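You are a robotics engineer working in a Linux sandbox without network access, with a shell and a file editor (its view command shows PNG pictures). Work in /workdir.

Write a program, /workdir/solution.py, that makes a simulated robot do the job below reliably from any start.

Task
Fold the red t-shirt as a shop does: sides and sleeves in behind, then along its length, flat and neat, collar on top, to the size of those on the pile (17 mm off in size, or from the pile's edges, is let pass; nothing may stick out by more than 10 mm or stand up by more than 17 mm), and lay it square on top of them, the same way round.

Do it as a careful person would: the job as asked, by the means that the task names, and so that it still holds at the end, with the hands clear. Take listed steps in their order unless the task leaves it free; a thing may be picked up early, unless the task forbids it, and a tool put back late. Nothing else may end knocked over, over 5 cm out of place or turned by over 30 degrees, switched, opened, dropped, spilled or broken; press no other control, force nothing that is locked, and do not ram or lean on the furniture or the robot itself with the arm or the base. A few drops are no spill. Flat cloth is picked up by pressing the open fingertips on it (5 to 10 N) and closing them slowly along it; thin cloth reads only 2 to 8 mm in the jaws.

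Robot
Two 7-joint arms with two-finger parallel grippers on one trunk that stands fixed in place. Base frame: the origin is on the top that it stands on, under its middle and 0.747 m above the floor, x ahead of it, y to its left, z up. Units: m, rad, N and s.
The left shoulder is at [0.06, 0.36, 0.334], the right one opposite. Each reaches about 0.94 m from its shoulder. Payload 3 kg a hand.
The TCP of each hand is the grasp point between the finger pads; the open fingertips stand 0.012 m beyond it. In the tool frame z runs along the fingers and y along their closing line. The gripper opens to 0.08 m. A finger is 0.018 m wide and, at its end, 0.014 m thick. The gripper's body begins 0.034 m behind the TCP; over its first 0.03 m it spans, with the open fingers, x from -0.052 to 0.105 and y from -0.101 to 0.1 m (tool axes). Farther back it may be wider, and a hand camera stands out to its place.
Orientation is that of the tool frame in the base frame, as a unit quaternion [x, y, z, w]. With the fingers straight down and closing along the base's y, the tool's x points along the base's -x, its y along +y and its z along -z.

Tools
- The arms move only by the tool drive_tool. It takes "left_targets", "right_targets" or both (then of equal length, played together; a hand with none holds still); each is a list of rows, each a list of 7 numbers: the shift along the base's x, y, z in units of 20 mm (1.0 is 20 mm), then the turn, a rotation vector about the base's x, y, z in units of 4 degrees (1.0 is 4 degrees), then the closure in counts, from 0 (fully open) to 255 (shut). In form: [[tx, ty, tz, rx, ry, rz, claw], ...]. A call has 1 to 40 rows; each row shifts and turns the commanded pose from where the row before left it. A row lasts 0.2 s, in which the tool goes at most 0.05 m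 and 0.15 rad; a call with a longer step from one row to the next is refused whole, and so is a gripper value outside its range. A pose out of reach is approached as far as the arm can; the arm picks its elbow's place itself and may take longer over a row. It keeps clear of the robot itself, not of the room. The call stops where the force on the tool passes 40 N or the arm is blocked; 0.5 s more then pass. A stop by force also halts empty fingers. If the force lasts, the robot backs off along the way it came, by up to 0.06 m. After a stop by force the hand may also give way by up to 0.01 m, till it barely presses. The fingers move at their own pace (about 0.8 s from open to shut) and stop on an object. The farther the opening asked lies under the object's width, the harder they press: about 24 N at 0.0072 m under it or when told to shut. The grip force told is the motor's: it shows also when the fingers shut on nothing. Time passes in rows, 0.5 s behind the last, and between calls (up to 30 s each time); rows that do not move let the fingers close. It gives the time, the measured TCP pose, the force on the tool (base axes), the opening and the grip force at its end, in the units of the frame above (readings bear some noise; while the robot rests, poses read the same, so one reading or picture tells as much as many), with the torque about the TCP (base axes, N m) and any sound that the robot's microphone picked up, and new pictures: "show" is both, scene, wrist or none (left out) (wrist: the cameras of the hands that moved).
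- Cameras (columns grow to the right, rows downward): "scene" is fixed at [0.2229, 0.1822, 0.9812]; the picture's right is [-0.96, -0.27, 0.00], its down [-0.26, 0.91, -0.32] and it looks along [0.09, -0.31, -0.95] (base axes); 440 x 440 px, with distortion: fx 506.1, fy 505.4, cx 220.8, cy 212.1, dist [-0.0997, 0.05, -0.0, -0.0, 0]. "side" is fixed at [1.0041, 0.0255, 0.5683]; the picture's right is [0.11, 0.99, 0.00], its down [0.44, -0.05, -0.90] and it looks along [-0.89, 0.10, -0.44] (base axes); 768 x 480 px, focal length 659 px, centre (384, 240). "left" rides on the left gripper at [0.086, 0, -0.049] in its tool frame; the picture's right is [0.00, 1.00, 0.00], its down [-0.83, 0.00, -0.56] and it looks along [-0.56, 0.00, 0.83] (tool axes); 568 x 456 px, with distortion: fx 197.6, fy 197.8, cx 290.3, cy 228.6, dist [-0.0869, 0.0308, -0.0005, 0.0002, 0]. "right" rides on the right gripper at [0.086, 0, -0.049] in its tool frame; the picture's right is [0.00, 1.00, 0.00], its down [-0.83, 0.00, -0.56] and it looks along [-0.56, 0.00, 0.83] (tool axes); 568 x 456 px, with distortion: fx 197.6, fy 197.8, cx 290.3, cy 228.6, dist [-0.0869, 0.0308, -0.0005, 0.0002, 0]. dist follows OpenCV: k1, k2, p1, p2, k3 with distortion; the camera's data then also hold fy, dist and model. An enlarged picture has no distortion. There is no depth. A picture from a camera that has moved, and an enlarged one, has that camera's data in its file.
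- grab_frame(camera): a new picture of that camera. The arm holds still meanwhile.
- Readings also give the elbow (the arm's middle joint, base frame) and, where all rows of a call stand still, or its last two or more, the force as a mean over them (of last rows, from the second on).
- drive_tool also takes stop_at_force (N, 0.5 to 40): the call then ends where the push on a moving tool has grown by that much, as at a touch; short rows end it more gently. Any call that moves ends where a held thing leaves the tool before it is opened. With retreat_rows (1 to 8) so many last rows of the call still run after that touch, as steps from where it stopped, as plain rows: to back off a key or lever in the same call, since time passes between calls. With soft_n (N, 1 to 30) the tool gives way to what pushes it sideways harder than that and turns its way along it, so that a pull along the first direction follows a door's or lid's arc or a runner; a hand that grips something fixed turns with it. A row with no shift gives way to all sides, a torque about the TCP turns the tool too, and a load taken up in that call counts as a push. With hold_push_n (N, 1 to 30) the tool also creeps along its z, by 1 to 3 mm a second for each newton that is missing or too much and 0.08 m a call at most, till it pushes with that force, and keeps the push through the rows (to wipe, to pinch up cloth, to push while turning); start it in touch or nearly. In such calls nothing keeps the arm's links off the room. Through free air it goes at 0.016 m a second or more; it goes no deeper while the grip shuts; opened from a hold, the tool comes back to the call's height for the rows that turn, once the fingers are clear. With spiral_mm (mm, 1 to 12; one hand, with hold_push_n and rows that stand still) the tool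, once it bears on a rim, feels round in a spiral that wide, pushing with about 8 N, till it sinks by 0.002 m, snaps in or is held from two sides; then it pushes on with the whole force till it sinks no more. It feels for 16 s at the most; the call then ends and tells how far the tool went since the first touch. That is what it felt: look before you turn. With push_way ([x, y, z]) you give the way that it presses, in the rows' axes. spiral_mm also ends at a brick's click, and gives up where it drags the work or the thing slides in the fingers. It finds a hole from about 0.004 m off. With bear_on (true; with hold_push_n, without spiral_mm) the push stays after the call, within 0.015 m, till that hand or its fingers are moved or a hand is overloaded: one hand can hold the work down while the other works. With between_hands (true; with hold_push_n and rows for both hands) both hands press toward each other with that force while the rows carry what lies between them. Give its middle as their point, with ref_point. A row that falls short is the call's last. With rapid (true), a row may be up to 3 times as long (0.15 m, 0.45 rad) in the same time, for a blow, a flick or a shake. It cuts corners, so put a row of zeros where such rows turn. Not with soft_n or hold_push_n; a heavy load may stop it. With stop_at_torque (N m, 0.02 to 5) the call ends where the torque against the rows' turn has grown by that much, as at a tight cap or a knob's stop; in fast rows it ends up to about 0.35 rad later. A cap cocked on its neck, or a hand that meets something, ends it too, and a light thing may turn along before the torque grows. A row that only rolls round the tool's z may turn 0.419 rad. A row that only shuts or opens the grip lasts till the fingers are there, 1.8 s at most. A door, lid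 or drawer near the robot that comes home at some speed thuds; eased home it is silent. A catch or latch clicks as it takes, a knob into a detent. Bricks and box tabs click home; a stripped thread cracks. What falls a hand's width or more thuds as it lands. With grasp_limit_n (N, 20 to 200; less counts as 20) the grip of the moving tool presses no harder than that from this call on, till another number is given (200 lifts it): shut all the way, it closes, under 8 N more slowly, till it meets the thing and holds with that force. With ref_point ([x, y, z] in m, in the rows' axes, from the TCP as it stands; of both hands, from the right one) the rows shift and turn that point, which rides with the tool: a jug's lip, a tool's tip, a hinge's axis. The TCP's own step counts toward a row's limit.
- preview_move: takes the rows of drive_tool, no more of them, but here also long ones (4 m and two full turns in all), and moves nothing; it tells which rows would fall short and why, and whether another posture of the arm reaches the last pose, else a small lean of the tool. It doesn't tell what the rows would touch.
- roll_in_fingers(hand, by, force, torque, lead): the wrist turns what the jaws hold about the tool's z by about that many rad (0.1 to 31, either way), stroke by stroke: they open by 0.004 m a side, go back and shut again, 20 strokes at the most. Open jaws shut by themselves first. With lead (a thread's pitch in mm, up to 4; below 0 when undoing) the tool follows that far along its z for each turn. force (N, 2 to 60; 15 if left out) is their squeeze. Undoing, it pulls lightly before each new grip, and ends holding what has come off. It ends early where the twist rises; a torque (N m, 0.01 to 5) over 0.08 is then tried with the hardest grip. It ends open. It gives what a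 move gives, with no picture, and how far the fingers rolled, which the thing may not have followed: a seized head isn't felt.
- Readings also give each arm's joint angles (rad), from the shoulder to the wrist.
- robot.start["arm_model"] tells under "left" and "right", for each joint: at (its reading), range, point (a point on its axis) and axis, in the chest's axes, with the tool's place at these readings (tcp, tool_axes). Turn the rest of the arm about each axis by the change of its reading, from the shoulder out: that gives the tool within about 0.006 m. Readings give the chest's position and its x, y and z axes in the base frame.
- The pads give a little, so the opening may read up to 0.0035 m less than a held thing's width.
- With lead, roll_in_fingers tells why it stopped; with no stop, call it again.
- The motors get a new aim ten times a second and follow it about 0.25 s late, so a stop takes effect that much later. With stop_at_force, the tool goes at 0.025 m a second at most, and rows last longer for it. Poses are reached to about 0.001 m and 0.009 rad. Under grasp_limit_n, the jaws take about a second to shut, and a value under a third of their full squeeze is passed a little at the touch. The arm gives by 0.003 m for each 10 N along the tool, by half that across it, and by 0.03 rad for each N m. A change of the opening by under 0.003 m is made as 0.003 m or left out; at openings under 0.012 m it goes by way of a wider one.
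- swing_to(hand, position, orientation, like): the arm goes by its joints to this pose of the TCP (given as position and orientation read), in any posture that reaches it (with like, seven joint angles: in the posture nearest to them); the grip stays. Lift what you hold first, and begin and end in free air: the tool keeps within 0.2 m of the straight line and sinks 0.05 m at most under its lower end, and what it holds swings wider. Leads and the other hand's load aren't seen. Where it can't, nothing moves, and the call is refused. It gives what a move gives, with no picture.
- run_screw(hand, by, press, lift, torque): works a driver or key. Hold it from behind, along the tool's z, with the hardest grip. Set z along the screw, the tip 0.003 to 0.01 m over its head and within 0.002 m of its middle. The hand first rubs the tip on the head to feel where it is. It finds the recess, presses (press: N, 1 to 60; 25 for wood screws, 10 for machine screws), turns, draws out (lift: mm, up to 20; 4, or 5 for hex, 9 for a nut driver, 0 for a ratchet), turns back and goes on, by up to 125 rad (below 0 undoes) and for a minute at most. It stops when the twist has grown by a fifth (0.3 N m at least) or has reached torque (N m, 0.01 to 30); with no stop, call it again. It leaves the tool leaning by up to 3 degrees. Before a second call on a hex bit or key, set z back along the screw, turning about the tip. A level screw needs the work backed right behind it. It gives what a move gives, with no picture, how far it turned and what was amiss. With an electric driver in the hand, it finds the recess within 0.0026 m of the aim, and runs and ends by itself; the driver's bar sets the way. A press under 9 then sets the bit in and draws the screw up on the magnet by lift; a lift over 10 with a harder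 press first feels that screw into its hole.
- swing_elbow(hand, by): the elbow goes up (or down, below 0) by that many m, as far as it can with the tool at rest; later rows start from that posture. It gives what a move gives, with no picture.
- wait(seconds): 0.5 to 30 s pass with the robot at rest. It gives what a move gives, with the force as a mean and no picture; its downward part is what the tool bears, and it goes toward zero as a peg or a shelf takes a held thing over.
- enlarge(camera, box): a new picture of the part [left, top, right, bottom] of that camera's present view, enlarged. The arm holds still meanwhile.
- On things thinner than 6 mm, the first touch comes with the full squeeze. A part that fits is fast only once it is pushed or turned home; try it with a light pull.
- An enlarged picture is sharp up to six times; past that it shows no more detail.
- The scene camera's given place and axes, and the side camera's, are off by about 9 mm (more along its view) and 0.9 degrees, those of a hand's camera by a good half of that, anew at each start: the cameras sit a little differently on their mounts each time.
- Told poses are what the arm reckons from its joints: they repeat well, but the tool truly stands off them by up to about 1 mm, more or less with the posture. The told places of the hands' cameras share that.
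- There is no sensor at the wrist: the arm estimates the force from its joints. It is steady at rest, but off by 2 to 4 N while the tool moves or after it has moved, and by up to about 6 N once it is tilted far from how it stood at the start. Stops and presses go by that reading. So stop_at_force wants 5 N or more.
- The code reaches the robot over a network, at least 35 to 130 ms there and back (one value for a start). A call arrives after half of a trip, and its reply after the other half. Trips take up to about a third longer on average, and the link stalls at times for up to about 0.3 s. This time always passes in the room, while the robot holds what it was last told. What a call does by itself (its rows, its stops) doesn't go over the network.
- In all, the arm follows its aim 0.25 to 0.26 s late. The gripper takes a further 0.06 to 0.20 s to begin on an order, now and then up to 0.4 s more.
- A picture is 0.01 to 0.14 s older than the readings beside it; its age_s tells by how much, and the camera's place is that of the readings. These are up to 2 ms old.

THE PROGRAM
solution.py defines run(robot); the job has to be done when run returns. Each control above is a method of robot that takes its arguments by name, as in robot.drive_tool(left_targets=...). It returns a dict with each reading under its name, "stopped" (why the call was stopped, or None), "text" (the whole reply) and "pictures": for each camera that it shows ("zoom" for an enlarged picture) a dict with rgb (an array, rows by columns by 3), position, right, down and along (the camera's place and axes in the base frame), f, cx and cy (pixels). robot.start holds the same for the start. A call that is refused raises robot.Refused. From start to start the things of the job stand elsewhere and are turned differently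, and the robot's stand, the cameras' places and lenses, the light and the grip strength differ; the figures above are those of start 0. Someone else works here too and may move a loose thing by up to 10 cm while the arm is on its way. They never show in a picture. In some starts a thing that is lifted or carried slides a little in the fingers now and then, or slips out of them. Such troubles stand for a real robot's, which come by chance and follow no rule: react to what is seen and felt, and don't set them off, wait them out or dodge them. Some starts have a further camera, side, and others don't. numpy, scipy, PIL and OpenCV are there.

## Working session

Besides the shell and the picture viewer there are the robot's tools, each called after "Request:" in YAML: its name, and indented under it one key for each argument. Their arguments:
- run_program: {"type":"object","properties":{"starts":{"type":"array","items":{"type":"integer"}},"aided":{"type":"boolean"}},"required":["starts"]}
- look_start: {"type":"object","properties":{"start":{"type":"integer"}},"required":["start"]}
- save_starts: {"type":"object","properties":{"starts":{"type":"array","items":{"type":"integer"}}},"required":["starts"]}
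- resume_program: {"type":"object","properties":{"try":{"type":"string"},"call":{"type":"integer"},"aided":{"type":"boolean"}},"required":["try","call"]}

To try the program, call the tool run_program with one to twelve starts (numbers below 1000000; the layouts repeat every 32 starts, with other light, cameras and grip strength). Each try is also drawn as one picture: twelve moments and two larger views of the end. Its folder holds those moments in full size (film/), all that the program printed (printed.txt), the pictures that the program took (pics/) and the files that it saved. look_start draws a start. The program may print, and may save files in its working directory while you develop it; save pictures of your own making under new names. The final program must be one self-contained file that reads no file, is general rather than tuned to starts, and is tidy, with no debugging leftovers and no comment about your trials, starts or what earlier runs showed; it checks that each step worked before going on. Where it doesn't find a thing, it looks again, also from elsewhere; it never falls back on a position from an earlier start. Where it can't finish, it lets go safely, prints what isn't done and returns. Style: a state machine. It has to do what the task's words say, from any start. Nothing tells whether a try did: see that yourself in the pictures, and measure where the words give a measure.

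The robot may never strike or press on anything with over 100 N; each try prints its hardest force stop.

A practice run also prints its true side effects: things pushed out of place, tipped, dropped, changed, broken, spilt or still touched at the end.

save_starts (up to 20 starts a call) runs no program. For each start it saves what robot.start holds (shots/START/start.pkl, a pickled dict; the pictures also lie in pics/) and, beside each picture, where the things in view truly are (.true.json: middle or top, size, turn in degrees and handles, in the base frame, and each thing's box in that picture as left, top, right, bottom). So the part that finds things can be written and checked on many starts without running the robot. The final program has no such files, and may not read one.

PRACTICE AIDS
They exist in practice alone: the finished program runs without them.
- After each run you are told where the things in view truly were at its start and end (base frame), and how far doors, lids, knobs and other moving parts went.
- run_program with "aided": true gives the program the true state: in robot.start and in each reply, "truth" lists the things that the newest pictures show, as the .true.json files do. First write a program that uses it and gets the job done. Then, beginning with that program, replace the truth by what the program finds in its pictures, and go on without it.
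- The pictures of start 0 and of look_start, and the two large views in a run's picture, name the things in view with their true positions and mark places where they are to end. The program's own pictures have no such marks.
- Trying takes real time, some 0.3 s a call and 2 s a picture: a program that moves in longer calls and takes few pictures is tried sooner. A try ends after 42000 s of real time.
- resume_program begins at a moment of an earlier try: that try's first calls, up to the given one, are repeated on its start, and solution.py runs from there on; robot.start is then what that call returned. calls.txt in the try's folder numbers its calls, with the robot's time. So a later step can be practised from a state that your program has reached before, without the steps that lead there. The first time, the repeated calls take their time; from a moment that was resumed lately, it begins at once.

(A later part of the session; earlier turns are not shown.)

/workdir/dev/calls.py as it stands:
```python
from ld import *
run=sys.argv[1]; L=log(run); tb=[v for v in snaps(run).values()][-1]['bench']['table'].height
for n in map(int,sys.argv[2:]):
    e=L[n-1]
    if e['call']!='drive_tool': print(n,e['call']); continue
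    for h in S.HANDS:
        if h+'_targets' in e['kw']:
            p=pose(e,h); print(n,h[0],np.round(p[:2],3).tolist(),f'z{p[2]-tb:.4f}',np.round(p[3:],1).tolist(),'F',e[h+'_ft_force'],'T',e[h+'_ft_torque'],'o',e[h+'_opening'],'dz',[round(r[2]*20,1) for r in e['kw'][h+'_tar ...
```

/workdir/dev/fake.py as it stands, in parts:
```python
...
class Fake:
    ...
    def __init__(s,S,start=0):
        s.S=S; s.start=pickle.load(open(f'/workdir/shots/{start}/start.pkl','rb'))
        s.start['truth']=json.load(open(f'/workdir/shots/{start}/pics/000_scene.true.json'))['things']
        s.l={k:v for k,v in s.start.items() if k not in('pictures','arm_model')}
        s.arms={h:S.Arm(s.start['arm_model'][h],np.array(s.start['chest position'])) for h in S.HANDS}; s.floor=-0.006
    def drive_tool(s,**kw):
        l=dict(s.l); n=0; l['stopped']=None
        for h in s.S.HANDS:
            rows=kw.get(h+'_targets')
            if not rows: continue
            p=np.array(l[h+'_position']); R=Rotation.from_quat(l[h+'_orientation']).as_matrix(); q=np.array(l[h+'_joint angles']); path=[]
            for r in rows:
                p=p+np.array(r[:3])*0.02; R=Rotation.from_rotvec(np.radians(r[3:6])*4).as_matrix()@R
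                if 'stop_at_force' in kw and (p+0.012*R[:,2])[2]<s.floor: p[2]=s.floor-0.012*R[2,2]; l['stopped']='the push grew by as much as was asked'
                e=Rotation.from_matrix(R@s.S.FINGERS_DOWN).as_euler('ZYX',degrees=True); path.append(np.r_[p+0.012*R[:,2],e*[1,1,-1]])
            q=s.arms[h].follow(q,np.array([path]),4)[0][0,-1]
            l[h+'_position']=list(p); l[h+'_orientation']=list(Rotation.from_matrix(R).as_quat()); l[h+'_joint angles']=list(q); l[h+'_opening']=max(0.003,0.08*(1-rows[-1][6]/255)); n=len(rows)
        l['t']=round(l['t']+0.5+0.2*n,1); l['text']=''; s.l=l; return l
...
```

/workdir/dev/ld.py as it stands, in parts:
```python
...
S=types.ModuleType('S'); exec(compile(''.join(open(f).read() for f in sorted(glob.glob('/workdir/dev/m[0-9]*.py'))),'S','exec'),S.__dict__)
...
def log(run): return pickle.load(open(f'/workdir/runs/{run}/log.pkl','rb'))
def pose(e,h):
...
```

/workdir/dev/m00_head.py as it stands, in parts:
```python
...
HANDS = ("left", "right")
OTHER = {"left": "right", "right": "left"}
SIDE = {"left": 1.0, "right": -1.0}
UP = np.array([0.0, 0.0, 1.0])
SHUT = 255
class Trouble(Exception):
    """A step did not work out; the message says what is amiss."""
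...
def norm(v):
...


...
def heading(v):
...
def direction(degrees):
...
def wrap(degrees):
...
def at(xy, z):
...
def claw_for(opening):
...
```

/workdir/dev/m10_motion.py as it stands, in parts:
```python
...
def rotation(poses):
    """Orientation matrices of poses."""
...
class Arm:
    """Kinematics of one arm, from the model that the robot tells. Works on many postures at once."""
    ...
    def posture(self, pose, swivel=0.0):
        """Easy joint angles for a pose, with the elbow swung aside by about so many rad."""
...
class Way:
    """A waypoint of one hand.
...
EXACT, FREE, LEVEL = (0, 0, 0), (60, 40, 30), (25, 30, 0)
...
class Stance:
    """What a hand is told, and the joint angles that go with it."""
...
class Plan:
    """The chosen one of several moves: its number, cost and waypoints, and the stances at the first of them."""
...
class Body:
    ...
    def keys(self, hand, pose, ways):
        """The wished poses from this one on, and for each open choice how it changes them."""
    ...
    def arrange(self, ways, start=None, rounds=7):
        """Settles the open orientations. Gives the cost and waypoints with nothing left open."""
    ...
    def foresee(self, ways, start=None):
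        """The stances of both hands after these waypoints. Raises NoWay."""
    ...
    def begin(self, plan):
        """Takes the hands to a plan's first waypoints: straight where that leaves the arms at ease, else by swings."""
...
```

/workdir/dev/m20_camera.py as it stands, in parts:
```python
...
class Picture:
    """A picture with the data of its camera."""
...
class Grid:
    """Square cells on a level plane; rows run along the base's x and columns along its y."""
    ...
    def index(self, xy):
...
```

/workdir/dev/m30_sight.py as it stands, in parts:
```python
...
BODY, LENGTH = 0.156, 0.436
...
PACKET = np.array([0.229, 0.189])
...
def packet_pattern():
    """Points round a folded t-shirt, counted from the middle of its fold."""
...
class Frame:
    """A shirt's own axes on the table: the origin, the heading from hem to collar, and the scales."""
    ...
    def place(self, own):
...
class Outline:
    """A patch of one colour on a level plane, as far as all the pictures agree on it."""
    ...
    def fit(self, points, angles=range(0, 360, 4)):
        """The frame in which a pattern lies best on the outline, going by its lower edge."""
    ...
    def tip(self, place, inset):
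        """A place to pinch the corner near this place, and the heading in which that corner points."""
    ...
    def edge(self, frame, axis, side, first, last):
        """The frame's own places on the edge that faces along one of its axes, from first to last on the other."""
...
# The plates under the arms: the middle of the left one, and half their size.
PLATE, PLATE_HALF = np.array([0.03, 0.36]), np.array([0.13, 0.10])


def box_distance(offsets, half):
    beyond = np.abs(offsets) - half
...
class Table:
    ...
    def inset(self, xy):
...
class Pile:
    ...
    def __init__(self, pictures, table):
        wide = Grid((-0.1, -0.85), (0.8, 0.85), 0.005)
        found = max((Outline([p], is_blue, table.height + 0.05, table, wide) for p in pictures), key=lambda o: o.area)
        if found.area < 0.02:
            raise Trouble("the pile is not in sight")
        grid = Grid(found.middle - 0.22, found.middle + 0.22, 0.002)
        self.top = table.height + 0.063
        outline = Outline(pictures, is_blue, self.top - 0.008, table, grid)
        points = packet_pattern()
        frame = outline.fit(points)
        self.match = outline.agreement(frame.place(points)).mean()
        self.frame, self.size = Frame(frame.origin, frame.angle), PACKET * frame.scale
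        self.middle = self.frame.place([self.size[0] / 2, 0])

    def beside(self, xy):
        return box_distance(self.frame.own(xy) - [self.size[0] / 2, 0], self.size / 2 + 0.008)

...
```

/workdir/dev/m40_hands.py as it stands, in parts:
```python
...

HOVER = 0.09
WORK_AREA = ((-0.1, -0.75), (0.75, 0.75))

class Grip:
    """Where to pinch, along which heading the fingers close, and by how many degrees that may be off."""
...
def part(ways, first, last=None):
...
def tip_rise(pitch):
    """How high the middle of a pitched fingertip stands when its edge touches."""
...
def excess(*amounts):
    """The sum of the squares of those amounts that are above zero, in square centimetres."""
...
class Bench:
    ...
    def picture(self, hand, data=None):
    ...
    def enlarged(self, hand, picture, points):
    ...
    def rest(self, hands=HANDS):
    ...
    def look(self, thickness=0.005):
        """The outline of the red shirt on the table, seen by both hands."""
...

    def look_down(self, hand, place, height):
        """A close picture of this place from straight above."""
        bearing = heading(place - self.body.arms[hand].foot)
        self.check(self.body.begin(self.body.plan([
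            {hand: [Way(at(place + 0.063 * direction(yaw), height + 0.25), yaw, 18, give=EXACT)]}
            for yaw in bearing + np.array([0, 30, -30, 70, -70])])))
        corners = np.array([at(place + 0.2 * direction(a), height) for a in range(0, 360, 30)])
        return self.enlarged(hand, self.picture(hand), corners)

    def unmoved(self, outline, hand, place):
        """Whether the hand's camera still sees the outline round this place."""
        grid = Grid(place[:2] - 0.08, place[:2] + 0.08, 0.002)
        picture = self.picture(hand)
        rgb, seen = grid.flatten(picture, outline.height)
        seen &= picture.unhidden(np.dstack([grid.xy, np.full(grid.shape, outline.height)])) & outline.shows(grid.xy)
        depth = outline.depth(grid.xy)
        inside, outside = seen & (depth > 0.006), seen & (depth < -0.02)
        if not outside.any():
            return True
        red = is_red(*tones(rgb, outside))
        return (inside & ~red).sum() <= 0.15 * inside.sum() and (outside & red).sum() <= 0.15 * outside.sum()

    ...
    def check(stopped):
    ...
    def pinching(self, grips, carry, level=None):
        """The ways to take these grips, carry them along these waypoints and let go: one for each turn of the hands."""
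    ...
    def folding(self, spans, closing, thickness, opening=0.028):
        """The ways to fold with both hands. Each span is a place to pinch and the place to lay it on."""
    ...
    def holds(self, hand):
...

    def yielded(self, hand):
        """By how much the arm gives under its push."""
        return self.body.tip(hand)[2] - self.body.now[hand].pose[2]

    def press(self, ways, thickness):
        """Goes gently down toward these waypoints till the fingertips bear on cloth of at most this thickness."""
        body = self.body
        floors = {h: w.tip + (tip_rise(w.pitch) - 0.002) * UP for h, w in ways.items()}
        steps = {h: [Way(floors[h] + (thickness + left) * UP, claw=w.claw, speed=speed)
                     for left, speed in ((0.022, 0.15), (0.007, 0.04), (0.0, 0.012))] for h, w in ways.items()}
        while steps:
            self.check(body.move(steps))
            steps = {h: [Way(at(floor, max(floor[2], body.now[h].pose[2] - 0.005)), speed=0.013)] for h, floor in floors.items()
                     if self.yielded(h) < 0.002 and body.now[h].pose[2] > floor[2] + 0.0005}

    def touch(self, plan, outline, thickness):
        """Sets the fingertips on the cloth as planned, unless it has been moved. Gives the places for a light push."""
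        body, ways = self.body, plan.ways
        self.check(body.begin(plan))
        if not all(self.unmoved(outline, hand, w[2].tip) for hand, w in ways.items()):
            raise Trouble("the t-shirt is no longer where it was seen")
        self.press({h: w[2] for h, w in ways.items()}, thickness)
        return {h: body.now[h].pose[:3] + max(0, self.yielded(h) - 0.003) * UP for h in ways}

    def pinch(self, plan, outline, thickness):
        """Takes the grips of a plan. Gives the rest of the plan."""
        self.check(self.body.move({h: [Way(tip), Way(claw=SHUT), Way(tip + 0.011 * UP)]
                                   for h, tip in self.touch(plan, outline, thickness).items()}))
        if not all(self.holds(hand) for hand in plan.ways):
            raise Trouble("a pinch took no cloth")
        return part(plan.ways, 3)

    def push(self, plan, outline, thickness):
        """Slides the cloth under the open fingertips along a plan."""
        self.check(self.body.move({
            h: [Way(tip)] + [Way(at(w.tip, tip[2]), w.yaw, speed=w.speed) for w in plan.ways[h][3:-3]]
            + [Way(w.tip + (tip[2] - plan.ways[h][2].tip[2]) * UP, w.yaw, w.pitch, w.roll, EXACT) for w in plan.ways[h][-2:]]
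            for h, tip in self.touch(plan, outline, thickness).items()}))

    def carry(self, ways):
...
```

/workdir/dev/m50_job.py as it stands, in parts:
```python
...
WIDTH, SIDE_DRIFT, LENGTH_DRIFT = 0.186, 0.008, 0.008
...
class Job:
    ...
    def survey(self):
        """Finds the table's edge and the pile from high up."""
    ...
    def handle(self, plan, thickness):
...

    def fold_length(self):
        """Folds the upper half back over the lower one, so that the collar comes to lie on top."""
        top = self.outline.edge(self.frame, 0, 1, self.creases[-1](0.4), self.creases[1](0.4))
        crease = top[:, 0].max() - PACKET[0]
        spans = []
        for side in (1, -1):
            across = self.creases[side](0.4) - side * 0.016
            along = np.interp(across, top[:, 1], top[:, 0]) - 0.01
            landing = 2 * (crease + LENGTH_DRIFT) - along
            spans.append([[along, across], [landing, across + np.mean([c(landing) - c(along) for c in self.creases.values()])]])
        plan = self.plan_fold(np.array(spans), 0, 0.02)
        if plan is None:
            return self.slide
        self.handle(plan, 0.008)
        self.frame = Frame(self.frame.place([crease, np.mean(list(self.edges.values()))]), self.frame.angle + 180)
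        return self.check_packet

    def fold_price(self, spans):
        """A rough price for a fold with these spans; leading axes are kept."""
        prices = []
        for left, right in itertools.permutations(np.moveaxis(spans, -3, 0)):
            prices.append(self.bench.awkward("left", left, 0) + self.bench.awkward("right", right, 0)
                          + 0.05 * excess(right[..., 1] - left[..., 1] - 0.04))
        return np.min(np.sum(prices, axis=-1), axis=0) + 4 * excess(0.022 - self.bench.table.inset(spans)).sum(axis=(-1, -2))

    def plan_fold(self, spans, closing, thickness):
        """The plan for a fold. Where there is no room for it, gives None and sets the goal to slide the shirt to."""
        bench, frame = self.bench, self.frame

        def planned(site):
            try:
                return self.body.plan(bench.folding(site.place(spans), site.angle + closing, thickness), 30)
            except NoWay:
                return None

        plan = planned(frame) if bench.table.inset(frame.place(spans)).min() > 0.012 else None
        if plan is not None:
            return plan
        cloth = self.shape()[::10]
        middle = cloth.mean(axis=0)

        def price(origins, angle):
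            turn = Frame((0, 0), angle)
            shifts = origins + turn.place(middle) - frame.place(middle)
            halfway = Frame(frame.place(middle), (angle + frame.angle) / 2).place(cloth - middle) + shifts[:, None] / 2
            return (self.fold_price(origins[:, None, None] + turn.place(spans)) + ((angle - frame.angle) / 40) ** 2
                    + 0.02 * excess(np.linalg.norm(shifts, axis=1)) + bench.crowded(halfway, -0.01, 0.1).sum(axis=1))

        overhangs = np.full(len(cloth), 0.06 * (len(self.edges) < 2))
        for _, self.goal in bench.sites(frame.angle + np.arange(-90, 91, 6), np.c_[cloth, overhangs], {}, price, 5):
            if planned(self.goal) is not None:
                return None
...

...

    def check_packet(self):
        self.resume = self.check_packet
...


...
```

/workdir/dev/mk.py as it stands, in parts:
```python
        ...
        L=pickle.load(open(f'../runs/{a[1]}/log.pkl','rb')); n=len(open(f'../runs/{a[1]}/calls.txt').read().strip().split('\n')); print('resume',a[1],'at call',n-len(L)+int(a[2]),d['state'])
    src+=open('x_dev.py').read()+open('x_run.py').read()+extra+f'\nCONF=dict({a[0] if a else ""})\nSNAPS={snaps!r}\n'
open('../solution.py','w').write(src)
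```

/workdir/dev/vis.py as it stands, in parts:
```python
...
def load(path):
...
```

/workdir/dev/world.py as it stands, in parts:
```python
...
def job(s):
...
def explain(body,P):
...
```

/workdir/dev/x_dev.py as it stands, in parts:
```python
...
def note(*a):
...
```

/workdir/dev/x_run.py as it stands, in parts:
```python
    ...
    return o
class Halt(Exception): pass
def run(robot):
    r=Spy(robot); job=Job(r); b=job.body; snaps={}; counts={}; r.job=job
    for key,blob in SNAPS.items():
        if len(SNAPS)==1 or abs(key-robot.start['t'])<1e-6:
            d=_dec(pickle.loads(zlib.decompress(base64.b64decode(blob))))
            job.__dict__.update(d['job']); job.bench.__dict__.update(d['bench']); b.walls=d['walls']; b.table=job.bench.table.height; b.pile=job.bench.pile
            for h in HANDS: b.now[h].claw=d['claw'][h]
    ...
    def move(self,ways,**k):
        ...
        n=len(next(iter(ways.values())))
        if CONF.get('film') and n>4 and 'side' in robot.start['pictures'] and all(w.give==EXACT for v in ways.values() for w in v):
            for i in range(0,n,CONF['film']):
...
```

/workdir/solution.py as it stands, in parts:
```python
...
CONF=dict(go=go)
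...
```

```bash
cd /workdir/dev; python3 calls.py 031_start32 44 45 46 47 48 59 60 61 62; python3 calls.py 031_start33 100 101 102; grep -h press ../runs/031_start*/notes.txt | cut -c1-120; cat ../runs/032_start32/notes.txt | cut -c1-150 | sed -n 5,50p
```

```text
44 grab_frame
45 l [0.375, 0.185] z0.0080 [-14.4, 11.2, -0.1] F [0.8, 1.9, 0.3] T [-0.11, 0.19, 0.13] o 0.0359 dz [-20.1, -20.1, -20.1, -7.5, -7.5, -2.3, -2.3, -2.3] 140 
45 r [0.364, -0.289] z0.0088 [11.9, 16.9, -0.1] F [0.4, -0.1, 1.0] T [-0.12, 0.08, -0.09] o 0.0361 dz [-19.9, -19.9, -19.9, -7.5, -7.5, -2.3, -2.3, -2.3] 140 
46 l [0.375, 0.185] z0.0039 [-14.4, 11.2, -0.1] F [0.0, 1.6, 1.5] T [-0.18, 0.24, 0.17] o 0.0357 dz [-2.5, -2.5] 140 
46 r [0.364, -0.289] z0.0045 [12.0, 16.8, -0.4] F [0.0, -0.2, 1.7] T [-0.01, 0.15, -0.16] o 0.0361 dz [-2.5, -2.5] 140 
47 l [0.375, 0.185] z0.0034 [-14.4, 11.1, 0.1] F [-1.4, 1.8, 5.5] T [-0.34, 0.18, 0.09] o 0.0357 dz [-1.5, -1.5] 140 
47 r [0.364, -0.289] z0.0036 [12.2, 16.7, -0.7] F [-5.3, 0.5, 27.5] T [0.37, 0.02, -0.02] o 0.0361 dz [-1.5, -1.5] 140 
48 l [0.375, 0.184] z0.0034 [-14.9, 10.9, 0.8] F [-0.7, -0.4, 1.9] T [-0.05, 0.08, -0.03] o 0.0046 dz [0.8, 0.0, 11.0] 255 stopped in row 2 (ri
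48 r [0.365, -0.288] z0.0058 [12.3, 16.7, -1.0] F [0.8, -0.2, 1.2] T [-0.01, 0.02, -0.25] o 0.0164 dz [0.2, 0.0, 11.0] 255 stopped in row 2 (ri
59 grab_frame
60 l [0.377, 0.188] z0.0074 [-10.4, 11.2, -0.1] F [-0.6, 0.5, -1.1] T [-0.14, 0.14, 0.07] o 0.0363 dz [-20.2, -20.2, -20.2, -7.5, -7.5, -2.3, -2.3, -2.3] 140 
60 r [0.356, -0.282] z0.0066 [-8.4, 16.8, 0.4] F [-1.1, 2.2, 0.1] T [-0.12, -0.17, -0.15] o 0.0361 dz [-19.9, -19.9, -19.9, -7.5, -7.5, -2.3, -2.3, -2.3] 140 
61 l [0.377, 0.188] z0.0039 [-10.4, 11.2, -0.1] F [-1.0, -0.1, 1.8] T [-0.11, 0.11, 0.14] o 0.0363 dz [-2.5, -2.5] 140 
61 r [0.356, -0.281] z0.0038 [-8.3, 16.6, 0.2] F [-5.5, 1.9, 23.1] T [0.56, -0.42, -0.08] o 0.0361 dz [-2.5, -2.5] 140 
62 l [0.378, 0.187] z0.0040 [-10.5, 11.2, 0.2] F [0.2, 0.3, 0.4] T [-0.14, -0.01, 0.08] o 0.0273 dz [-1.5, -1.5] 140 stopped in row 2 (ri
62 r [0.357, -0.281] z0.0034 [-8.0, 16.4, -0.7] F [2.3, -2.2, 20.2] T [0.43, 0.03, -0.09] o 0.0359 dz [-1.5, -1.5] 140 stopped in row 2 (ri
100 grab_frame
101 l [0.316, 0.149] z0.0043 [-71.4, 13.9, 0.1] F [1.4, 1.2, 4.8] T [-0.18, 0.18, 0.32] o 0.0302 dz [-22.1, -22.1, -22.1, -7.5, -7.5, -2.3, -2.3, -2.3] 159 
101 r [0.305, -0.126] z0.0044 [44.1, 11.1, -0.2] F [-0.3, 0.0, 4.3] T [-0.09, 0.03, -0.02] o 0.0298 dz [-22.2, -22.2, -22.2, -7.5, -7.5, -2.3, -2.3, -2.3] 159 
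102 l [0.316, 0.148] z0.0042 [-71.7, 13.8, 0.2] F [-0.2, -0.2, 7.2] T [-0.21, 0.03, 0.17] o 0.0026 dz [0.0, 0.0, 11.0] 255 stopped in row 2 (le
102 r [0.304, -0.126] z0.0041 [44.1, 10.9, 0.0] F [-0.9, 1.5, 5.5] T [-0.03, -0.15, -0.02] o 0.0036 dz [0.0, 0.0, 11.0] 255 stopped in row 2 (le
   press r z0.0017 y0.0037 F[-1.1, -2.5, 8.3]
   press l z0.0018 y0.0038 F[-1.4, 1.8, 5.5] r z0.0012 y0.0032 F[-5.3, 0.5, 27.5]
   press r z0.0036 y0.0026 F[-1.0, 1.1, 7.5]
   press l z0.0023 y0.0043 F[-1.6, 1.6, 8.9]
   press l z0.0050 y0.0040 F[-1.5, 2.4, 9.4] r z0.0052 y0.0042 F[-0.5, -0.4, 8.8]
   press r z0.0037 y0.0027 F[-2.7, -0.4, 3.8]
   press l z0.0042 y0.0032 F[-3.1, 2.6, 10.5] r z0.0029 y0.0049 F[1.4, 0.4, 5.5]
   press l z0.0023 y0.0024 F[1.4, 1.2, 4.8] r z0.0028 y0.0028 F[-0.3, 0.0, 4.3]
   press l z0.0021 y0.0021 F[-0.3, 2.3, 6.2] r z0.0021 y0.0021 F[-2.1, -1.9, 11.6]
   press r z0.0048 y0.0038 F[0.1, -1.4, 11.8]
   press l z0.0017 y0.0037 F[-1.1, 0.9, 10.3]
   press r z0.0159 y0.0029 F[-0.8, -3.5, 9.4]
   press r z0.0019 y0.0039 F[-2.1, -1.6, 5.1]
   press l z0.0019 y0.0039 F[-1.2, 0.5, 8.8] r z0.0053 y0.0043 F[-2.7, -1.5, 8.5]
   press l z0.0019 y0.0039 F[-1.1, -0.5, 4.4] r z0.0045 y0.0035 F[-2.5, -1.4, 6.7]
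   press l z0.0023 y0.0023 F[-1.1, -1.2, 7.1] r z0.0023 y0.0023 F[-3.8, 0.5, 4.8]
   press l z0.0033 y0.0033 F[0.6, 1.2, 6.3] r z0.0034 y0.0034 F[-4.0, -1.7, 10.8]
   press l z0.0035 y0.0036 F[0.5, 1.7, 6.9] r z0.0025 y0.0024 F[-0.2, -1.6, 3.5]
   press r z0.0109 y0.0029 F[-1.7, -1.3, 10.6]
   press r z0.0021 y0.0041 F[0.5, -0.4, 7.8]
   press l z0.0021 y0.0021 F[-1.5, 0.9, 3.0] r z0.0080 y0.0080 F[-5.0, -0.2, 29.6]
   press r z0.0022 y0.0042 F[0.8, -1.3, 10.6]
   press r z0.0024 y0.0044 F[0.4, -0.3, 7.1]
   press l z0.0019 y0.0039 F[-0.3, 0.0, 5.4] r z0.0028 y0.0048 F[-0.8, -0.8, 2.1]
   press l z0.0015 y0.0036 F[-1.7, 2.4, 16.2] r z0.0040 y0.0030 F[-1.8, -0.1, 7.7]
   press l z0.0022 y0.0022 F[-2.8, 0.1, 9.1] r z0.0023 y0.0023 F[-2.4, -0.7, 6.5]
   press l z0.0019 y0.0039 F[-1.1, 0.5, 11.5] r z0.0021 y0.0021 F[-2.0, -0.8, 2.6]
   press l z0.0017 y0.0037 F[-0.7, 0.3, 9.6] r z0.0023 y0.0024 F[-1.1, -1.4, 6.8]
   plan 0 of 1 cost 0.7 s 0.0 r [0.413, -0.15][26, 7]->[0.413, -0.15, 0.012][26, 7, 0]
   touch r [0.4126, -0.1497, -0.0058] F[-1.2, 0.1, -0.1]
AT [0.36, -0.285] 17
   free z0.0035 y-0.0005 F-0.5
   d0.001 [-1.3] z0.0013 y0.0003 F-1.3
   d0 [-0.1] z0.0005 y0.0005 F-0.1
   d-0.001 [3.6, 3.4, 3.4, 3.4] z0.0004 y0.0013 F3.4
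   d-0.002 [7.1, 6.9, 6.9, 6.9] z0.0004 y0.0023 F6.9
   d-0.003 [10.0, 10.2, 10.3, 10.3] z0.0003 y0.0032 F10.3
   hold6 z0.0002 y0.0000 F6.8
   press r z0.0002 y0.0000 F[1.9, -4.5, 6.8]
   shut 0.0
   hold6 shut z0.0002 y0.0000 F7.9
AT [0.3, -0.3] 28
   free z0.0022 y-0.0018 F0.0
   d0.001 [2.7] z0.0004 y-0.0006 F2.7
   d0 [7.7] z0.0004 y0.0004 F7.7
   d-0.001 [10.9, 11.1, 11.2, 11.2] z0.0004 y0.0014 F11.2
   d-0.002 [14.3, 14.9, 14.9, 14.9] z0.0004 y0.0024 F14.9
   d-0.003 [18.9, 18.7, 18.7, 18.7] z0.0004 y0.0034 F18.7
   hold6 z0.0003 y0.0000 F6.7
   press r z0.0003 y0.0000 F[-0.7, 1.1, 6.7]
   shut 0.0
   hold6 shut z0.0003 y0.0000 F5.1
AT [0.44, -0.2] 0
   free z0.0032 y-0.0008 F-1.6
   d0.001 [0.4] z0.0002 y-0.0008 F0.4
   d0 [3.1] z0.0001 y0.0001 F3.1
   d-0.001 [6.2, 6.0, 5.9, 6.0] z0.0001 y0.0010 F6.0
   d-0.002 [9.2, 8.9, 8.9, 8.9] z0.0001 y0.0020 F8.9
   d-0.003 [11.5, 11.6, 11.7, 11.7] z0.0001 y0.0030 F11.7
   hold6 z-0.0002 y0.0000 F4.3
   press r z-0.0002 y0.0000 F[-2.4, -0.1, 4.3]
   shut 0.0
   hold6 shut z-0.0001 y0.0000 F7.9
END t 81.3 w 54
```

```bash
cd /workdir/dev
python3 - <<'E'
import re
s=open('m40_hands.py').read()
a=s.index("    def yielded(self, hand):"); b=s.index("    def push(self, plan, outline, thickness):")
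s=s[:a]+'''    def yielded(self, hand):
        """How far the fingertips stand above the place that they are told."""
        return self.body.tip(hand)[2] - self.body.now[hand].pose[2]

    def press(self, ways, thickness):
        """Goes gently down toward these waypoints till the fingertips bear on cloth of at most this thickness.

        The push is felt by how far the arm gives. Gives the places to tell the hands for a light push.
        """
        body = self.body
        floors = {h: w.tip + tip_rise(w.pitch) * UP for h, w in ways.items()}
        self.check(body.move({h: [Way(floors[h] + (thickness + left) * UP, claw=w.claw, speed=speed)
                                  for left, speed in ((0.024, 0.15), (0.009, 0.04), (0.004, 0.013))] for h, w in ways.items()}))
        unloaded = {h: np.clip(self.yielded(h), -0.004, 0.001) for h in ways}
        while True:
            steps = {h: [Way(body.now[h].pose[:3] - 0.0025 * UP)] for h in ways if self.yielded(h) < unloaded[h] + 0.0008}
            if not steps:
                return {h: at(floors[h], body.tip(h)[2] - unloaded[h] - LIGHT_PUSH) for h in ways}
            if any(body.tip(h)[2] < floors[h][2] - 0.006 for h in steps):
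                raise Trouble("the fingertips found nothing to bear on")
            self.check(body.move(steps))

    def touch(self, plan, outline, thickness):
        """Sets the fingertips on the cloth as planned, unless it has been moved. Gives the places for a light push."""
        self.check(self.body.begin(plan))
        if not all(self.unmoved(outline, hand, w[2].tip) for hand, w in plan.ways.items()):
            raise Trouble("the t-shirt is no longer where it was seen")
        return self.press({h: w[2] for h, w in plan.ways.items()}, thickness)

    def pinch(self, plan, outline, thickness):
        """Takes the grips of a plan. Gives the rest of the plan."""
        self.check(self.body.move({
            h: [Way(tip, claw=claw) for claw in np.linspace(plan.ways[h][2].claw, claw_for(0.013), 4)]
            + [Way(claw=SHUT), Way(tip + 0.011 * UP)] for h, tip in self.touch(plan, outline, thickness).items()}))
        if not all(self.holds(hand) for hand in plan.ways):
            raise Trouble("a pinch took no cloth")
        return part(plan.ways, 3)

'''+s[b:]
s=s.replace("HOVER = 0.09\n","HOVER, LIGHT_PUSH = 0.09, 0.002\n")
a=s.index("    def look_down("); b=s.index("    def unmoved(")
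s=s[:a]+'''    def look_down(self, hand, place, height, shifts=(0.0,)):
        """Close pictures of this place from above, with the hand shifted sideways by so much for each."""
        bearing = heading(place - self.body.arms[hand].foot)
        plan = self.body.plan([{hand: [Way(at(Frame(place, yaw).place([0.063, shift]), height + 0.25), yaw, 18, give=EXACT)
                                       for shift in shifts]} for yaw in bearing + np.array([0, 30, -30, 70, -70])])
        corners = np.array([at(place + 0.2 * direction(a), height) for a in range(0, 360, 30)])
        pictures = []
        for i in range(len(shifts)):
            self.check(self.body.move(part(plan.ways, i, i + 1)) if i else self.body.begin(plan))
            pictures.append(self.enlarged(hand, self.picture(hand), corners))
        return pictures

'''+s[b:]
open('m40_hands.py','w').write(s)

s=open('m30_sight.py').read()
a=s.index("        grid = Grid(found.middle - 0.22"); b=s.index("    def beside(self, xy):")
s=s[:a]+'''        self.middle, self.top = found.middle, table.height + 0.06
        self.measure(pictures, table)

    def outline(self, pictures, table):
        return Outline(pictures, is_blue, self.top - ROUNDING, table, Grid(self.middle - 0.25, self.middle + 0.25, 0.0015))

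    def measure(self, pictures, table):
        outline, points = self.outline(pictures, table), packet_pattern()
        if outline.area < 0.02:
            raise Trouble("the pile is not in sight")
        frame = outline.fit(points)
        self.frame, self.size = Frame(frame.origin, frame.angle), PACKET * frame.scale
        self.middle = self.frame.place([self.size[0] / 2, 0])

    def measure_height(self, first, second, table):
        """Sets the height at which two pictures from places side by side agree."""
        middles = [self.outline([p], table).middle for p in (first, second)]
        if any(middle is None for middle in middles):
            raise Trouble("the pile is not in sight")
        base = (second.position - first.position)[:2]
        parallax = (middles[0] - middles[1]) @ base / (base @ base)
        self.top += (first.position[2] - self.top + ROUNDING) * parallax / (1 + parallax)

'''+s[b:]
s=s.replace("np.array([0.13, 0.10])\n","np.array([0.13, 0.10])\n# How far under its top a folded shirt is widest.\nROUNDING = 0.009\n")
open('m30_sight.py','w').write(s)

s=open('m50_job.py').read()
a=s.index("    def fold_length(self):"); b=s.index("    def fold_price(self, spans):")
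s=s[:a]+'''    def fold_length(self):
        """Folds the lower half up over the upper one."""
        ends = {side: crease(0.01) - side * 0.018 for side, crease in self.creases.items()}
        hem = np.poly1d(np.polyfit(*self.outline.edge(self.frame, 0, -1, ends[-1], ends[1]).T[::-1], 1))
        middle = (self.creases[1] + self.creases[-1]) / 2
        crease = hem(middle(0)) + LENGTH - PACKET[0]
        spans = []
        for across in ends.values():
            along = hem(across) + 0.01
            landing = 2 * (crease - LENGTH_DRIFT) - along
            spans.append([[along, across], [landing, across + middle(landing) - middle(along)]])
        plan = self.plan_fold(np.array(spans), 0, 0.026)
        if plan is None:
            return self.slide
        self.handle(plan, 0.006)
        self.frame = Frame(self.frame.place([crease, middle(crease)]), self.frame.angle)
        return self.check_packet

'''+s[b:]
s=s.replace("4 * excess(0.022 - self.bench.table.inset(spans)).sum(axis=(-1, -2))","4 * excess(0.022 - self.bench.table.inset(spans[..., 0, :])).sum(axis=-1)")
s=s.replace("bench.table.inset(frame.place(spans)).min() > 0.012","bench.table.inset(frame.place(spans[:, 0])).min() > 0.012")
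a=s.index("    def check_packet(self):"); b=s.index("def run(robot):")
s=s[:a]+'''    # Laying the shirt on the pile

    def pile_hand(self):
        return min(HANDS, key=lambda hand: norm(self.bench.pile.middle - self.body.arms[hand].foot))

    def measure_pile(self):
        """Measures the pile from close above."""
        bench, pile = self.bench, self.bench.pile
        first, second, above = bench.look_down(self.pile_hand(), pile.middle, pile.top, (-0.05, 0.05, 0.0))
        pile.measure_height(first, second, bench.table)
        pile.measure([above], bench.table)
        return self.carry

    def check_packet(self):
        """Finds the folded shirt on the table."""
        self.resume = self.check_packet
        outline = self.outline = self.bench.look(0.014)
        fitted = outline.fit(packet_pattern(), self.frame.angle + np.arange(-40, 41, 4))
        self.frame = Frame(fitted.origin, fitted.angle)
        return self.measure_pile

    def carry(self):
        """Lifts the folded shirt by its fold and lays it on the pile with the other face up, collar end first."""
        bench, body, pile, hand, level = self.bench, self.body, self.bench.pile, self.pile_hand(), self.bench.table.height
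        high = pile.top + 0.28
        lift = [Way(at(self.frame.place([0.03, 0]), level + 0.12), give=(5, 10, 10), speed=0.15),
                Way(at(self.frame.place([0.06, 0]), high), give=(10, 20, 20), speed=0.15)]
        plan = body.plan(bench.pinching({hand: Grip(self.frame.place([CARRY[0], 0]), self.frame.angle + CARRY[1], 2, CARRY[2])}, {hand: lift}))
        bench.check(body.move(part(bench.pinch(plan, self.outline, 0.01), 0, -3)))
        yaw = plan.ways[hand][2].yaw + wrap(pile.frame.angle - self.frame.angle)
        pitch, roll = CARRY[3] * direction(pile.frame.angle + 180 - yaw)
        end = at(pile.frame.place([0.015, 0]), pile.top + 0.018)
        plan = body.plan([{hand: [
            Way(at(pile.frame.place([0.24, 0]), high), yaw, give=(5, 30, 30)), Way(rows=3),
            Way(at(pile.frame.place([0.23, 0]), pile.top + 0.21), give=(5, 30, 30), speed=0.12),
            Way(at(pile.frame.place([0.09, 0]), pile.top + 0.11), None, pitch / 2, roll / 2, give=(5, 20, 20), speed=0.12),
            Way(end, yaw, pitch, roll, give=(1, 10, 10), speed=0.1), Way(claw=claw_for(0.04)),
            Way(at(pile.frame.place([-0.005, 0]), pile.top + 0.05)), Way(end + 0.12 * UP, give=FREE)]}])
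        bench.check(body.begin(plan))
        bench.carry(part(plan.ways, 1))
        return self.check_pile

    def check_pile(self):
        self.bench.look_down(self.pile_hand(), self.bench.pile.middle, self.bench.pile.top)
        return None


CARRY = (0.008, 0, 0.034, 30)


'''+s[b:]
open('m50_job.py','w').write(s)

s=open('x_run.py').read()
s=s.replace("""        if CONF.get('film') and n>4 and 'side' in robot.start['pictures'] and all(w.give==EXACT for v in ways.values() for w in v):""","""        if CONF.get('watch') and getattr(job,'watching',None) and len(ways)==1 and job.watching not in ways and job.bench.holds(*ways) and all(w.give==EXACT for v in ways.values() for w in v):
            for i in range(n):
                s=move0(self,part(ways,i,i+1),**k); c=self.tip(*ways); shoot(job,job.watching,at(c,max(c[2]-0.1,0.08)),0.2)
                if s: return s
            return s
        if CONF.get('film') and n>4 and 'side' in robot.start['pictures'] and all(w.give==EXACT for v in ways.values() for w in v):""")
s=s.replace("class Halt(Exception): pass","""class Halt(Exception): pass
def peek(job,h,eye,target,pitch=-35):
    job.bench.go({h:Way(np.array(eye,float),heading(np.array(target[:2])-eye[:2]),pitch,give=EXACT)})
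def shoot(job,h,c,r):
    P=job.body.now[h].pose; R=rotation(P); d=dict(job.bench.robot.start['pictures'].get(h) or dict(rgb=np.zeros((456,568,3)),f=197.6,cx=290,cy=228))
    d.update(position=P[:3]+R@[0.086,0,-0.061],right=R@[0,1,0],down=R@[-.83,0,-.56],along=R@[-.56,0,.83])
    job.bench.enlarged(h,Picture(d),np.array(c)+r*np.vstack([np.eye(3),-np.eye(3)]))""")
open('x_run.py','w').write(s)
E
cat > c2.py <<'E'
def views(job):
    b=job.body; p=job.bench.pile; h=job.pile_hand(); r=job.bench.robot
    job.check_pile(); note('pile',p.middle,p.frame.angle,p.size,p.top); note(r.T)
    for own in ([-0.2,0],[0.1,0.26*SIDE[h]*(1 if abs(wrap(p.frame.angle))>90 else -1)]):
        try: peek(job,h,at(p.frame.place(own),p.top+0.17),p.middle,-30); shoot(job,h,at(p.middle,p.top),0.15)
        except Trouble as e: note('nopeek',e)
def go(job):
    b=job.body; st=job.resume
    while st.__name__!='carry': st=st()
    o=OTHER[job.pile_hand()]; peek(job,o,[0.5,0.25*SIDE[o],0.33],(0.33,-0.3*SIDE[o])); job.watching=o
    job.carry(); job.watching=None; views(job)
E
python3 mk.py "go=go,watch=1,state='check_folds'" 031_start54 107 c2.py; V=1 python3 world.py 22 4
```

```text
resume 031_start54 at call 107 fold_length
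22 draw_out 1 !!! the fingertips found nothing to bear on
4 draw_out gather 0 !!! the fingertips found nothing to bear on
```

```bash
cd /workdir/dev; python3 - <<'E'
s=open('fake.py').read()
s=s.replace("p=np.array(l[h+'_position']); R=","p=np.array(l[h+'_position'])-[0,0,s.sunk[h]]; R=")
s=s.replace("l[h+'_position']=list(p); l[h+'_orientation']=list(Rotation.from_matrix(R)","s.sunk[h]=max(0,s.floor+0.002-(p+0.012*R[:,2])[2]); l[h+'_position']=list(p+[0,0,s.sunk[h]]); l[h+'_orientation']=list(Rotation.from_matrix(R)")
s=s.replace("s.floor=-0.006","s.floor=-0.006; s.sunk=dict(left=0,right=0)")
s=s.replace("l['stopped']='the push grew by as much as was asked'","l['stopped']='the push grew by as much as was asked'; p[2]+=0.002")
open('fake.py','w').write(s)
E
V=1 python3 world.py 22 4 2>&1 | tail -20
```

```text
S:830: RuntimeWarning: invalid value encountered in scalar divide
S:321: RuntimeWarning: invalid value encountered in cast
22 draw_out 1 spread 3 lay_by_hem 2 fold_side 3 fold_side 1 fold_length [reach for the left arm near [ 0.15 -0.06 -0.  ] 4s] 15 slide 3 fold_length 15 measure_pile carry nan 0
4 draw_out gather 0 draw_out 1 spread 6 lay_by_hem 6 fold_side 3 fold_side 31 fold_length [room for the right arm near [0.09 0.06 0.08] 4s] 20 slide 1 fold_length 20 measure_pile carry nan 0
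```

```bash
cd /workdir/dev; cat > t1.py <<'E'
from world import *
j=job(22); b=j.bench; body=j.body
for x0,y0,ang in((0.14,0.01,-5),(0.16,0,0),(0.18,0,0),(0.16,-0.03,15)):
  for play in(15,35):
    f=S.Frame((x0,y0),ang); spans=f.place(np.array([[[0.01,s*0.075],[0.39,s*0.075]] for s in(1,-1)]))
    opts=b.folding(spans,ang,0.026)[:4]
    for o in opts:
        for w in o.values(): w[0].give=(play,20,0)
    try:
        P=body.plan(opts,30); print(x0,y0,ang,play,P.index,round(P.cost))
        if x0<0.15: explain(body,P)
    except S.NoWay as e: print(x0,y0,ang,play,e)
E
python3 t1.py
```

```text
0.14 0.01 -5 15 not enough reach for the left arm near [0.37 0.06 0.14]
0.14 0.01 -5 35 not enough reach for the left arm near [ 0.16  0.08 -0.  ]
0.16 0 0 15 not enough reach for the left arm near [ 0.17  0.08 -0.  ]
0.16 0 0 35 not enough reach for the left arm near [0.17 0.08 0.02]
0.18 0 0 15 not enough reach for the left arm near [ 0.19  0.08 -0.  ]
0.18 0 0 35 not enough reach for the left arm near [ 0.19  0.08 -0.  ]
0.16 -0.03 15 15 not enough reach for the right arm near [ 0.19 -0.1   0.08]
0.16 -0.03 15 35 not enough reach for the left arm near [0.41 0.12 0.12]
```

```bash
cd /workdir/dev; cat > t1.py <<'E'
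from world import *
np.set_printoptions(precision=2,suppress=True)
j=job(22); b=j.bench; body=j.body
print(body.arms['left'].limits.T)
f=S.Frame((0.15,0),0); spans=f.place(np.array([[[0.01,s*0.075],[0.39,s*0.075]] for s in(1,-1)]))
for o in b.folding(spans,0,0.026)[:4]:
    start=dict(body.now)
    for h,(first,*_) in o.items():
        p=body.keys(h,start[h].pose,[first])[0][1]; start[h]=S.Stance(p,0,body.arms[h].posture(p))
    c,st=body.arrange(o,start); print([round(w[0].yaw) for w in o.values()],round(c),[start[h].q for h in o])
    explain(body,S.Plan(0,c,{h:w[2:7] for h,w in st.items()},start))
E
python3 t1.py
```

```text
[[-2.86 -1.73 -2.86  0.75 -2.86  0.05 -3.65]
 [ 2.86  1.73  2.86  3.04  2.86  3.12  2.08]]
[-90, 90] 152 [array([ 1.26, -0.05, -0.  ,  2.85, -0.15,  0.6 , -0.18]), array([ 1.26, -0.05, -0.  ,  2.85, -0.15,  0.6 , -0.18])]
   l [0.16, 0.08, -0.0][-102, 4, 0] r [0.16, -0.08, -0.0][92, 4, 0] l.reach5=-0.076 l.room2=0.027 r.reach5=-0.071 r.room2=0.017 o.room0=0.008
   l [0.22, 0.08, 0.1][-102, 4, 0] r [0.22, -0.08, 0.1][92, 4, 0] l.reach3=0.110 r.reach3=0.113 o.room0=0.008
   l [0.35, 0.08, 0.15][-104, -11, 8] r [0.35, -0.08, 0.15][86, -1, 3]
   l [0.48, 0.08, 0.1][-104, -11, 8] r [0.48, -0.08, 0.1][86, -1, 3] o.room0=0.025
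   l [0.54, 0.08, 0.02][-106, -22, 1] r [0.54, -0.08, 0.02][86, -6, 1] o.room0=0.034
[-90, -90] 154 [array([ 1.26, -0.05, -0.  ,  2.85, -0.15,  0.6 , -0.18]), array([ 1.26, -0.05, -0.  ,  2.85, -0.15,  0.6 , -3.32])]
   l [0.16, 0.08, -0.0][-102, 5, 0] r [0.16, -0.08, -0.0][-136, -7, 0] l.reach5=-0.045 l.room2=0.025 r.reach5=0.017 r.room2=0.013 o.room0=0.001
   l [0.22, 0.08, 0.1][-102, 5, 0] r [0.22, -0.08, 0.1][-136, -7, 0] l.reach3=0.121 r.reach3=0.157 o.room0=0.001
   l [0.35, 0.08, 0.15][-95, -7, -2] r [0.35, -0.08, 0.15][-139, 11, -4] o.room0=0.034
   l [0.48, 0.08, 0.1][-95, -7, -2] r [0.48, -0.08, 0.1][-139, 11, -4] r.reach5=0.168 o.room0=0.034
   l [0.54, 0.08, 0.02][-94, -17, -1] r [0.54, -0.08, 0.02][-144, 8, 0] r.reach5=0.147
[90, 90] 157 [array([ 1.26, -0.05, -0.  ,  2.85, -0.15,  0.6 , -3.32]), array([ 1.26, -0.05, -0.  ,  2.85, -0.15,  0.6 , -0.18])]
   l [0.16, 0.08, -0.0][136, -6, 0] r [0.16, -0.08, -0.0][104, 5, 0] l.reach5=-0.002 l.room2=0.013 r.reach5=-0.030 r.room2=0.026 o.room0=0.000
   l [0.22, 0.08, 0.1][136, -6, 0] r [0.22, -0.08, 0.1][104, 5, 0] l.reach3=0.149 r.reach3=0.126 o.room0=0.000
   l [0.35, 0.08, 0.15][140, 8, 2] r [0.35, -0.08, 0.15][108, -10, 1] o.room0=0.030
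   l [0.48, 0.08, 0.1][140, 8, 2] r [0.48, -0.08, 0.1][108, -10, 1] o.room0=0.030
   l [0.54, 0.08, 0.02][149, 7, 3] r [0.54, -0.08, 0.02][114, -18, 0] l.reach5=0.177 o.room0=0.026
[90, -90] 300 [array([ 1.26, -0.05, -0.  ,  2.85, -0.15,  0.6 , -3.32]), array([ 1.26, -0.05, -0.  ,  2.85, -0.15,  0.6 , -3.32])]
   l [0.16, 0.08, -0.0][96, -8, 0] r [0.16, -0.08, -0.0][-125, -5, 0] l.reach5=0.060 l.room2=0.007 r.reach5=-0.035 r.room2=0.005 o.room0=-0.013
   l [0.22, 0.08, 0.1][96, -8, 0] r [0.22, -0.08, 0.1][-125, -5, 0] l.reach3=0.166 r.reach3=0.133 o.room0=-0.013
   l [0.35, 0.08, 0.15][116, 0, 8] r [0.35, -0.08, 0.15][-147, 2, 8] o.room0=0.005
   l [0.48, 0.08, 0.1][116, 0, 8] r [0.48, -0.08, 0.1][-147, 2, 8] l.reach6=0.179 r.reach6=0.126 o.room0=0.005
   l [0.54, 0.08, 0.02][130, 8, 5] r [0.54, -0.08, 0.02][-165, -5, 5] l.reach5=0.127 o.room0=-0.004
```

```bash
cd /workdir/dev; python3 - <<'E'
from ld import *
np.set_printoptions(precision=2,suppress=True)
st=pickle.load(open('../shots/0/start.pkl','rb')); print(np.array(st['arm_model']['left']['range']).T)
a=S.Arm(st['arm_model']['left'],np.array(st['chest position']))
for r in(0.34,0.3,0.27,0.24,0.21,0.18):
    print(r,*[f"z{z} {a.posture(np.array([0.06+r,0.36,z,0,0,0]))[[1,3,5]]}" for z in(0,0.05,0.1,0.15)])
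m=[]
for f in glob.glob('../runs/*/log.pkl'):
    for e in pickle.load(open(f,'rb')):
        for h in S.HANDS:
            if h+'_joint angles' in e: m.append((e[h+'_joint angles'][5],f[8:-8],e['n'],h,e[h+'_joint angles'],e[h+'_position']))
for x in sorted(m)[:8]: print(x)
E
```

```text
[[-2.86 -1.73 -2.86  0.1  -2.86 -0.58 -3.65]
 [ 2.86  1.73  2.86  3.04  2.86  3.12  2.08]]
0.34 z0 [ 0.34  2.84 -0.03] z0.05 [0.12 2.89 0.13] z0.1 [-0.1   2.91  0.32] z0.15 [-0.29  2.91  0.52]
0.3 z0 [ 0.31  2.95 -0.12] z0.05 [0.05 3.01 0.08] z0.1 [-0.2   3.04  0.31] z0.15 [-0.43  3.03  0.54]
0.27 z0 [ 0.3   3.03 -0.19] z0.05 [0.01 3.1  0.04] z0.1 [-0.29  3.13  0.3 ] z0.15 [-0.55  3.12  0.58]
0.24 z0 [ 0.3   3.1  -0.26] z0.05 [-0.04  3.18 -0.  ] z0.1 [-0.4   3.22  0.32] z0.15 [-0.71  3.21  0.64]
0.21 z0 [ 0.32  3.17 -0.36] z0.05 [-0.09  3.27 -0.04] z0.1 [-0.55  3.32  0.37] z0.15 [-0.92  3.3   0.76]
0.18 z0 [ 0.37  3.24 -0.47] z0.05 [-0.13  3.35 -0.08] z0.1 [-0.78  3.42  0.5 ] z0.15 [-1.25  3.4   0.98]
(0.065, '009_start23', 14, 'right', [0.595, 0.361, 0.0, 2.71, -0.028, 0.065, -0.949], [0.3787, -0.1417, 0.0161])
(0.07, '009_start25', 14, 'right', [0.408, 0.394, 0.019, 2.674, -0.134, 0.07, -1.009], [0.4148, -0.1849, 0.0102])
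(0.093, '032_start32', 66, 'right', [0.353, 0.429, 0.023, 2.62, -0.108, 0.093, 0.126], [0.4397, -0.2002, 0.0052])
(0.093, '032_start32', 67, 'right', [0.351, 0.431, 0.024, 2.62, -0.108, 0.093, 0.126], [0.4397, -0.2001, 0.0052])
(0.093, '032_start32', 68, 'right', [0.351, 0.431, 0.024, 2.62, -0.108, 0.093, 0.126], [0.4397, -0.2001, 0.0052])
(0.093, '032_start32', 69, 'right', [0.351, 0.431, 0.024, 2.62, -0.108, 0.093, 0.126], [0.4397, -0.2001, 0.0052])
(0.093, '032_start32', 70, 'right', [0.351, 0.431, 0.024, 2.62, -0.108, 0.093, 0.126], [0.4397, -0.2001, 0.0052])
(0.093, '032_start32', 71, 'right', [0.351, 0.431, 0.024, 2.62, -0.108, 0.093, 0.126], [0.4397, -0.2001, 0.0052])
```

```bash
cd /workdir/dev; sed -i 's/        self.limits\[\[3, 5\], 0\] = 0.75, 0.05  # a stretched elbow or wrist counts as a joint.s end/        self.limits[3, 0] = 0.75  # a stretched elbow counts as the joint'"'"'s end/' m10_motion.py; grep -n "0.75" m10_motion.py
cat > c1.py <<'E'
def go(job):
    b=job.body; job.survey(); h='right'; job.bench.rest()
    job.bench.go({h:Way(np.array([0.44,-0.3,0.05]),0,0,give=EXACT)})
    for p in ([0.44,-0.3,0.012,0,0,0],[0.36,-0.3,0.012,0,0,0],[0.36,-0.42,0.012,0,0,0],[0.36,-0.3,0.012,40,0,0],[0.36,-0.3,0.025,0,0,15],[0.36,-0.3,0.025,0,0,-15],[0.4,-0.3,0.015,0,-12,0],[0.4,-0.22,0.015,0,-12,0],[0.4,-0.22,0.15,0,0,0],[0.32,-0.36,0.012,0,8,0],[0.4,-0.22,0.15,0,0,0]):
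        w={h:[Way(np.array(p[:3]),*p[3:],give=EXACT)]}
        try: q=b.foresee(w)[h].q
        except NoWay as e: note(p,e); continue
        t=b.last['t']; b.move(w); note(p,'err',(b.tip(h)-p[:3])*1000,'q',np.round(b.now[h].q,2),'dq',np.round(b.now[h].q-q,2),b.last['t']-t,len(b.robot.log[-1]['kw'][h+'_targets']),b.last[h+'_ft_force'])
E
python3 mk.py "go=go" c1.py
```

```text
50:        self.limits[3, 0] = 0.75  # a stretched elbow counts as the joint's end
```

Request:
run_program:
  starts: [32]
  aided: true

```text
start 32: the program ran to its end; ended at 19 s after 14 calls; force stops 0; side effects: none; picture: runs/033_start32/film.png
truly, at the start (base frame, m): red t-shirt middle [0.292, 0.045, 0.014], its own corners (two of the hem, then the upper outer ends) [[0.328, 0.087, -0.004], [0.291, 0.038, -0.006], [0.236, 0.087, -0.006], [0.38, -0.041, -0.006]], the middle of its top edge [0.265, -0.006, -0.005], 22% lying open; folded blue t-shirt middle [0.279, 0.497, 0.045], turned 71.0 degrees; folded yellow t-shirt middle [0.271, 0.503, 0.023], turned 72.0 degrees; folded green t-shirt middle [0.275, 0.494, 0.003], turned 70.0 degrees
truly, at the end (base frame, m): red t-shirt middle [0.292, 0.045, 0.014], its own corners (two of the hem, then the upper outer ends) [[0.328, 0.087, -0.004], [0.291, 0.038, -0.006], [0.236, 0.087, -0.006], [0.38, -0.041, -0.006]], the middle of its top edge [0.265, -0.006, -0.005], 22% lying open
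```

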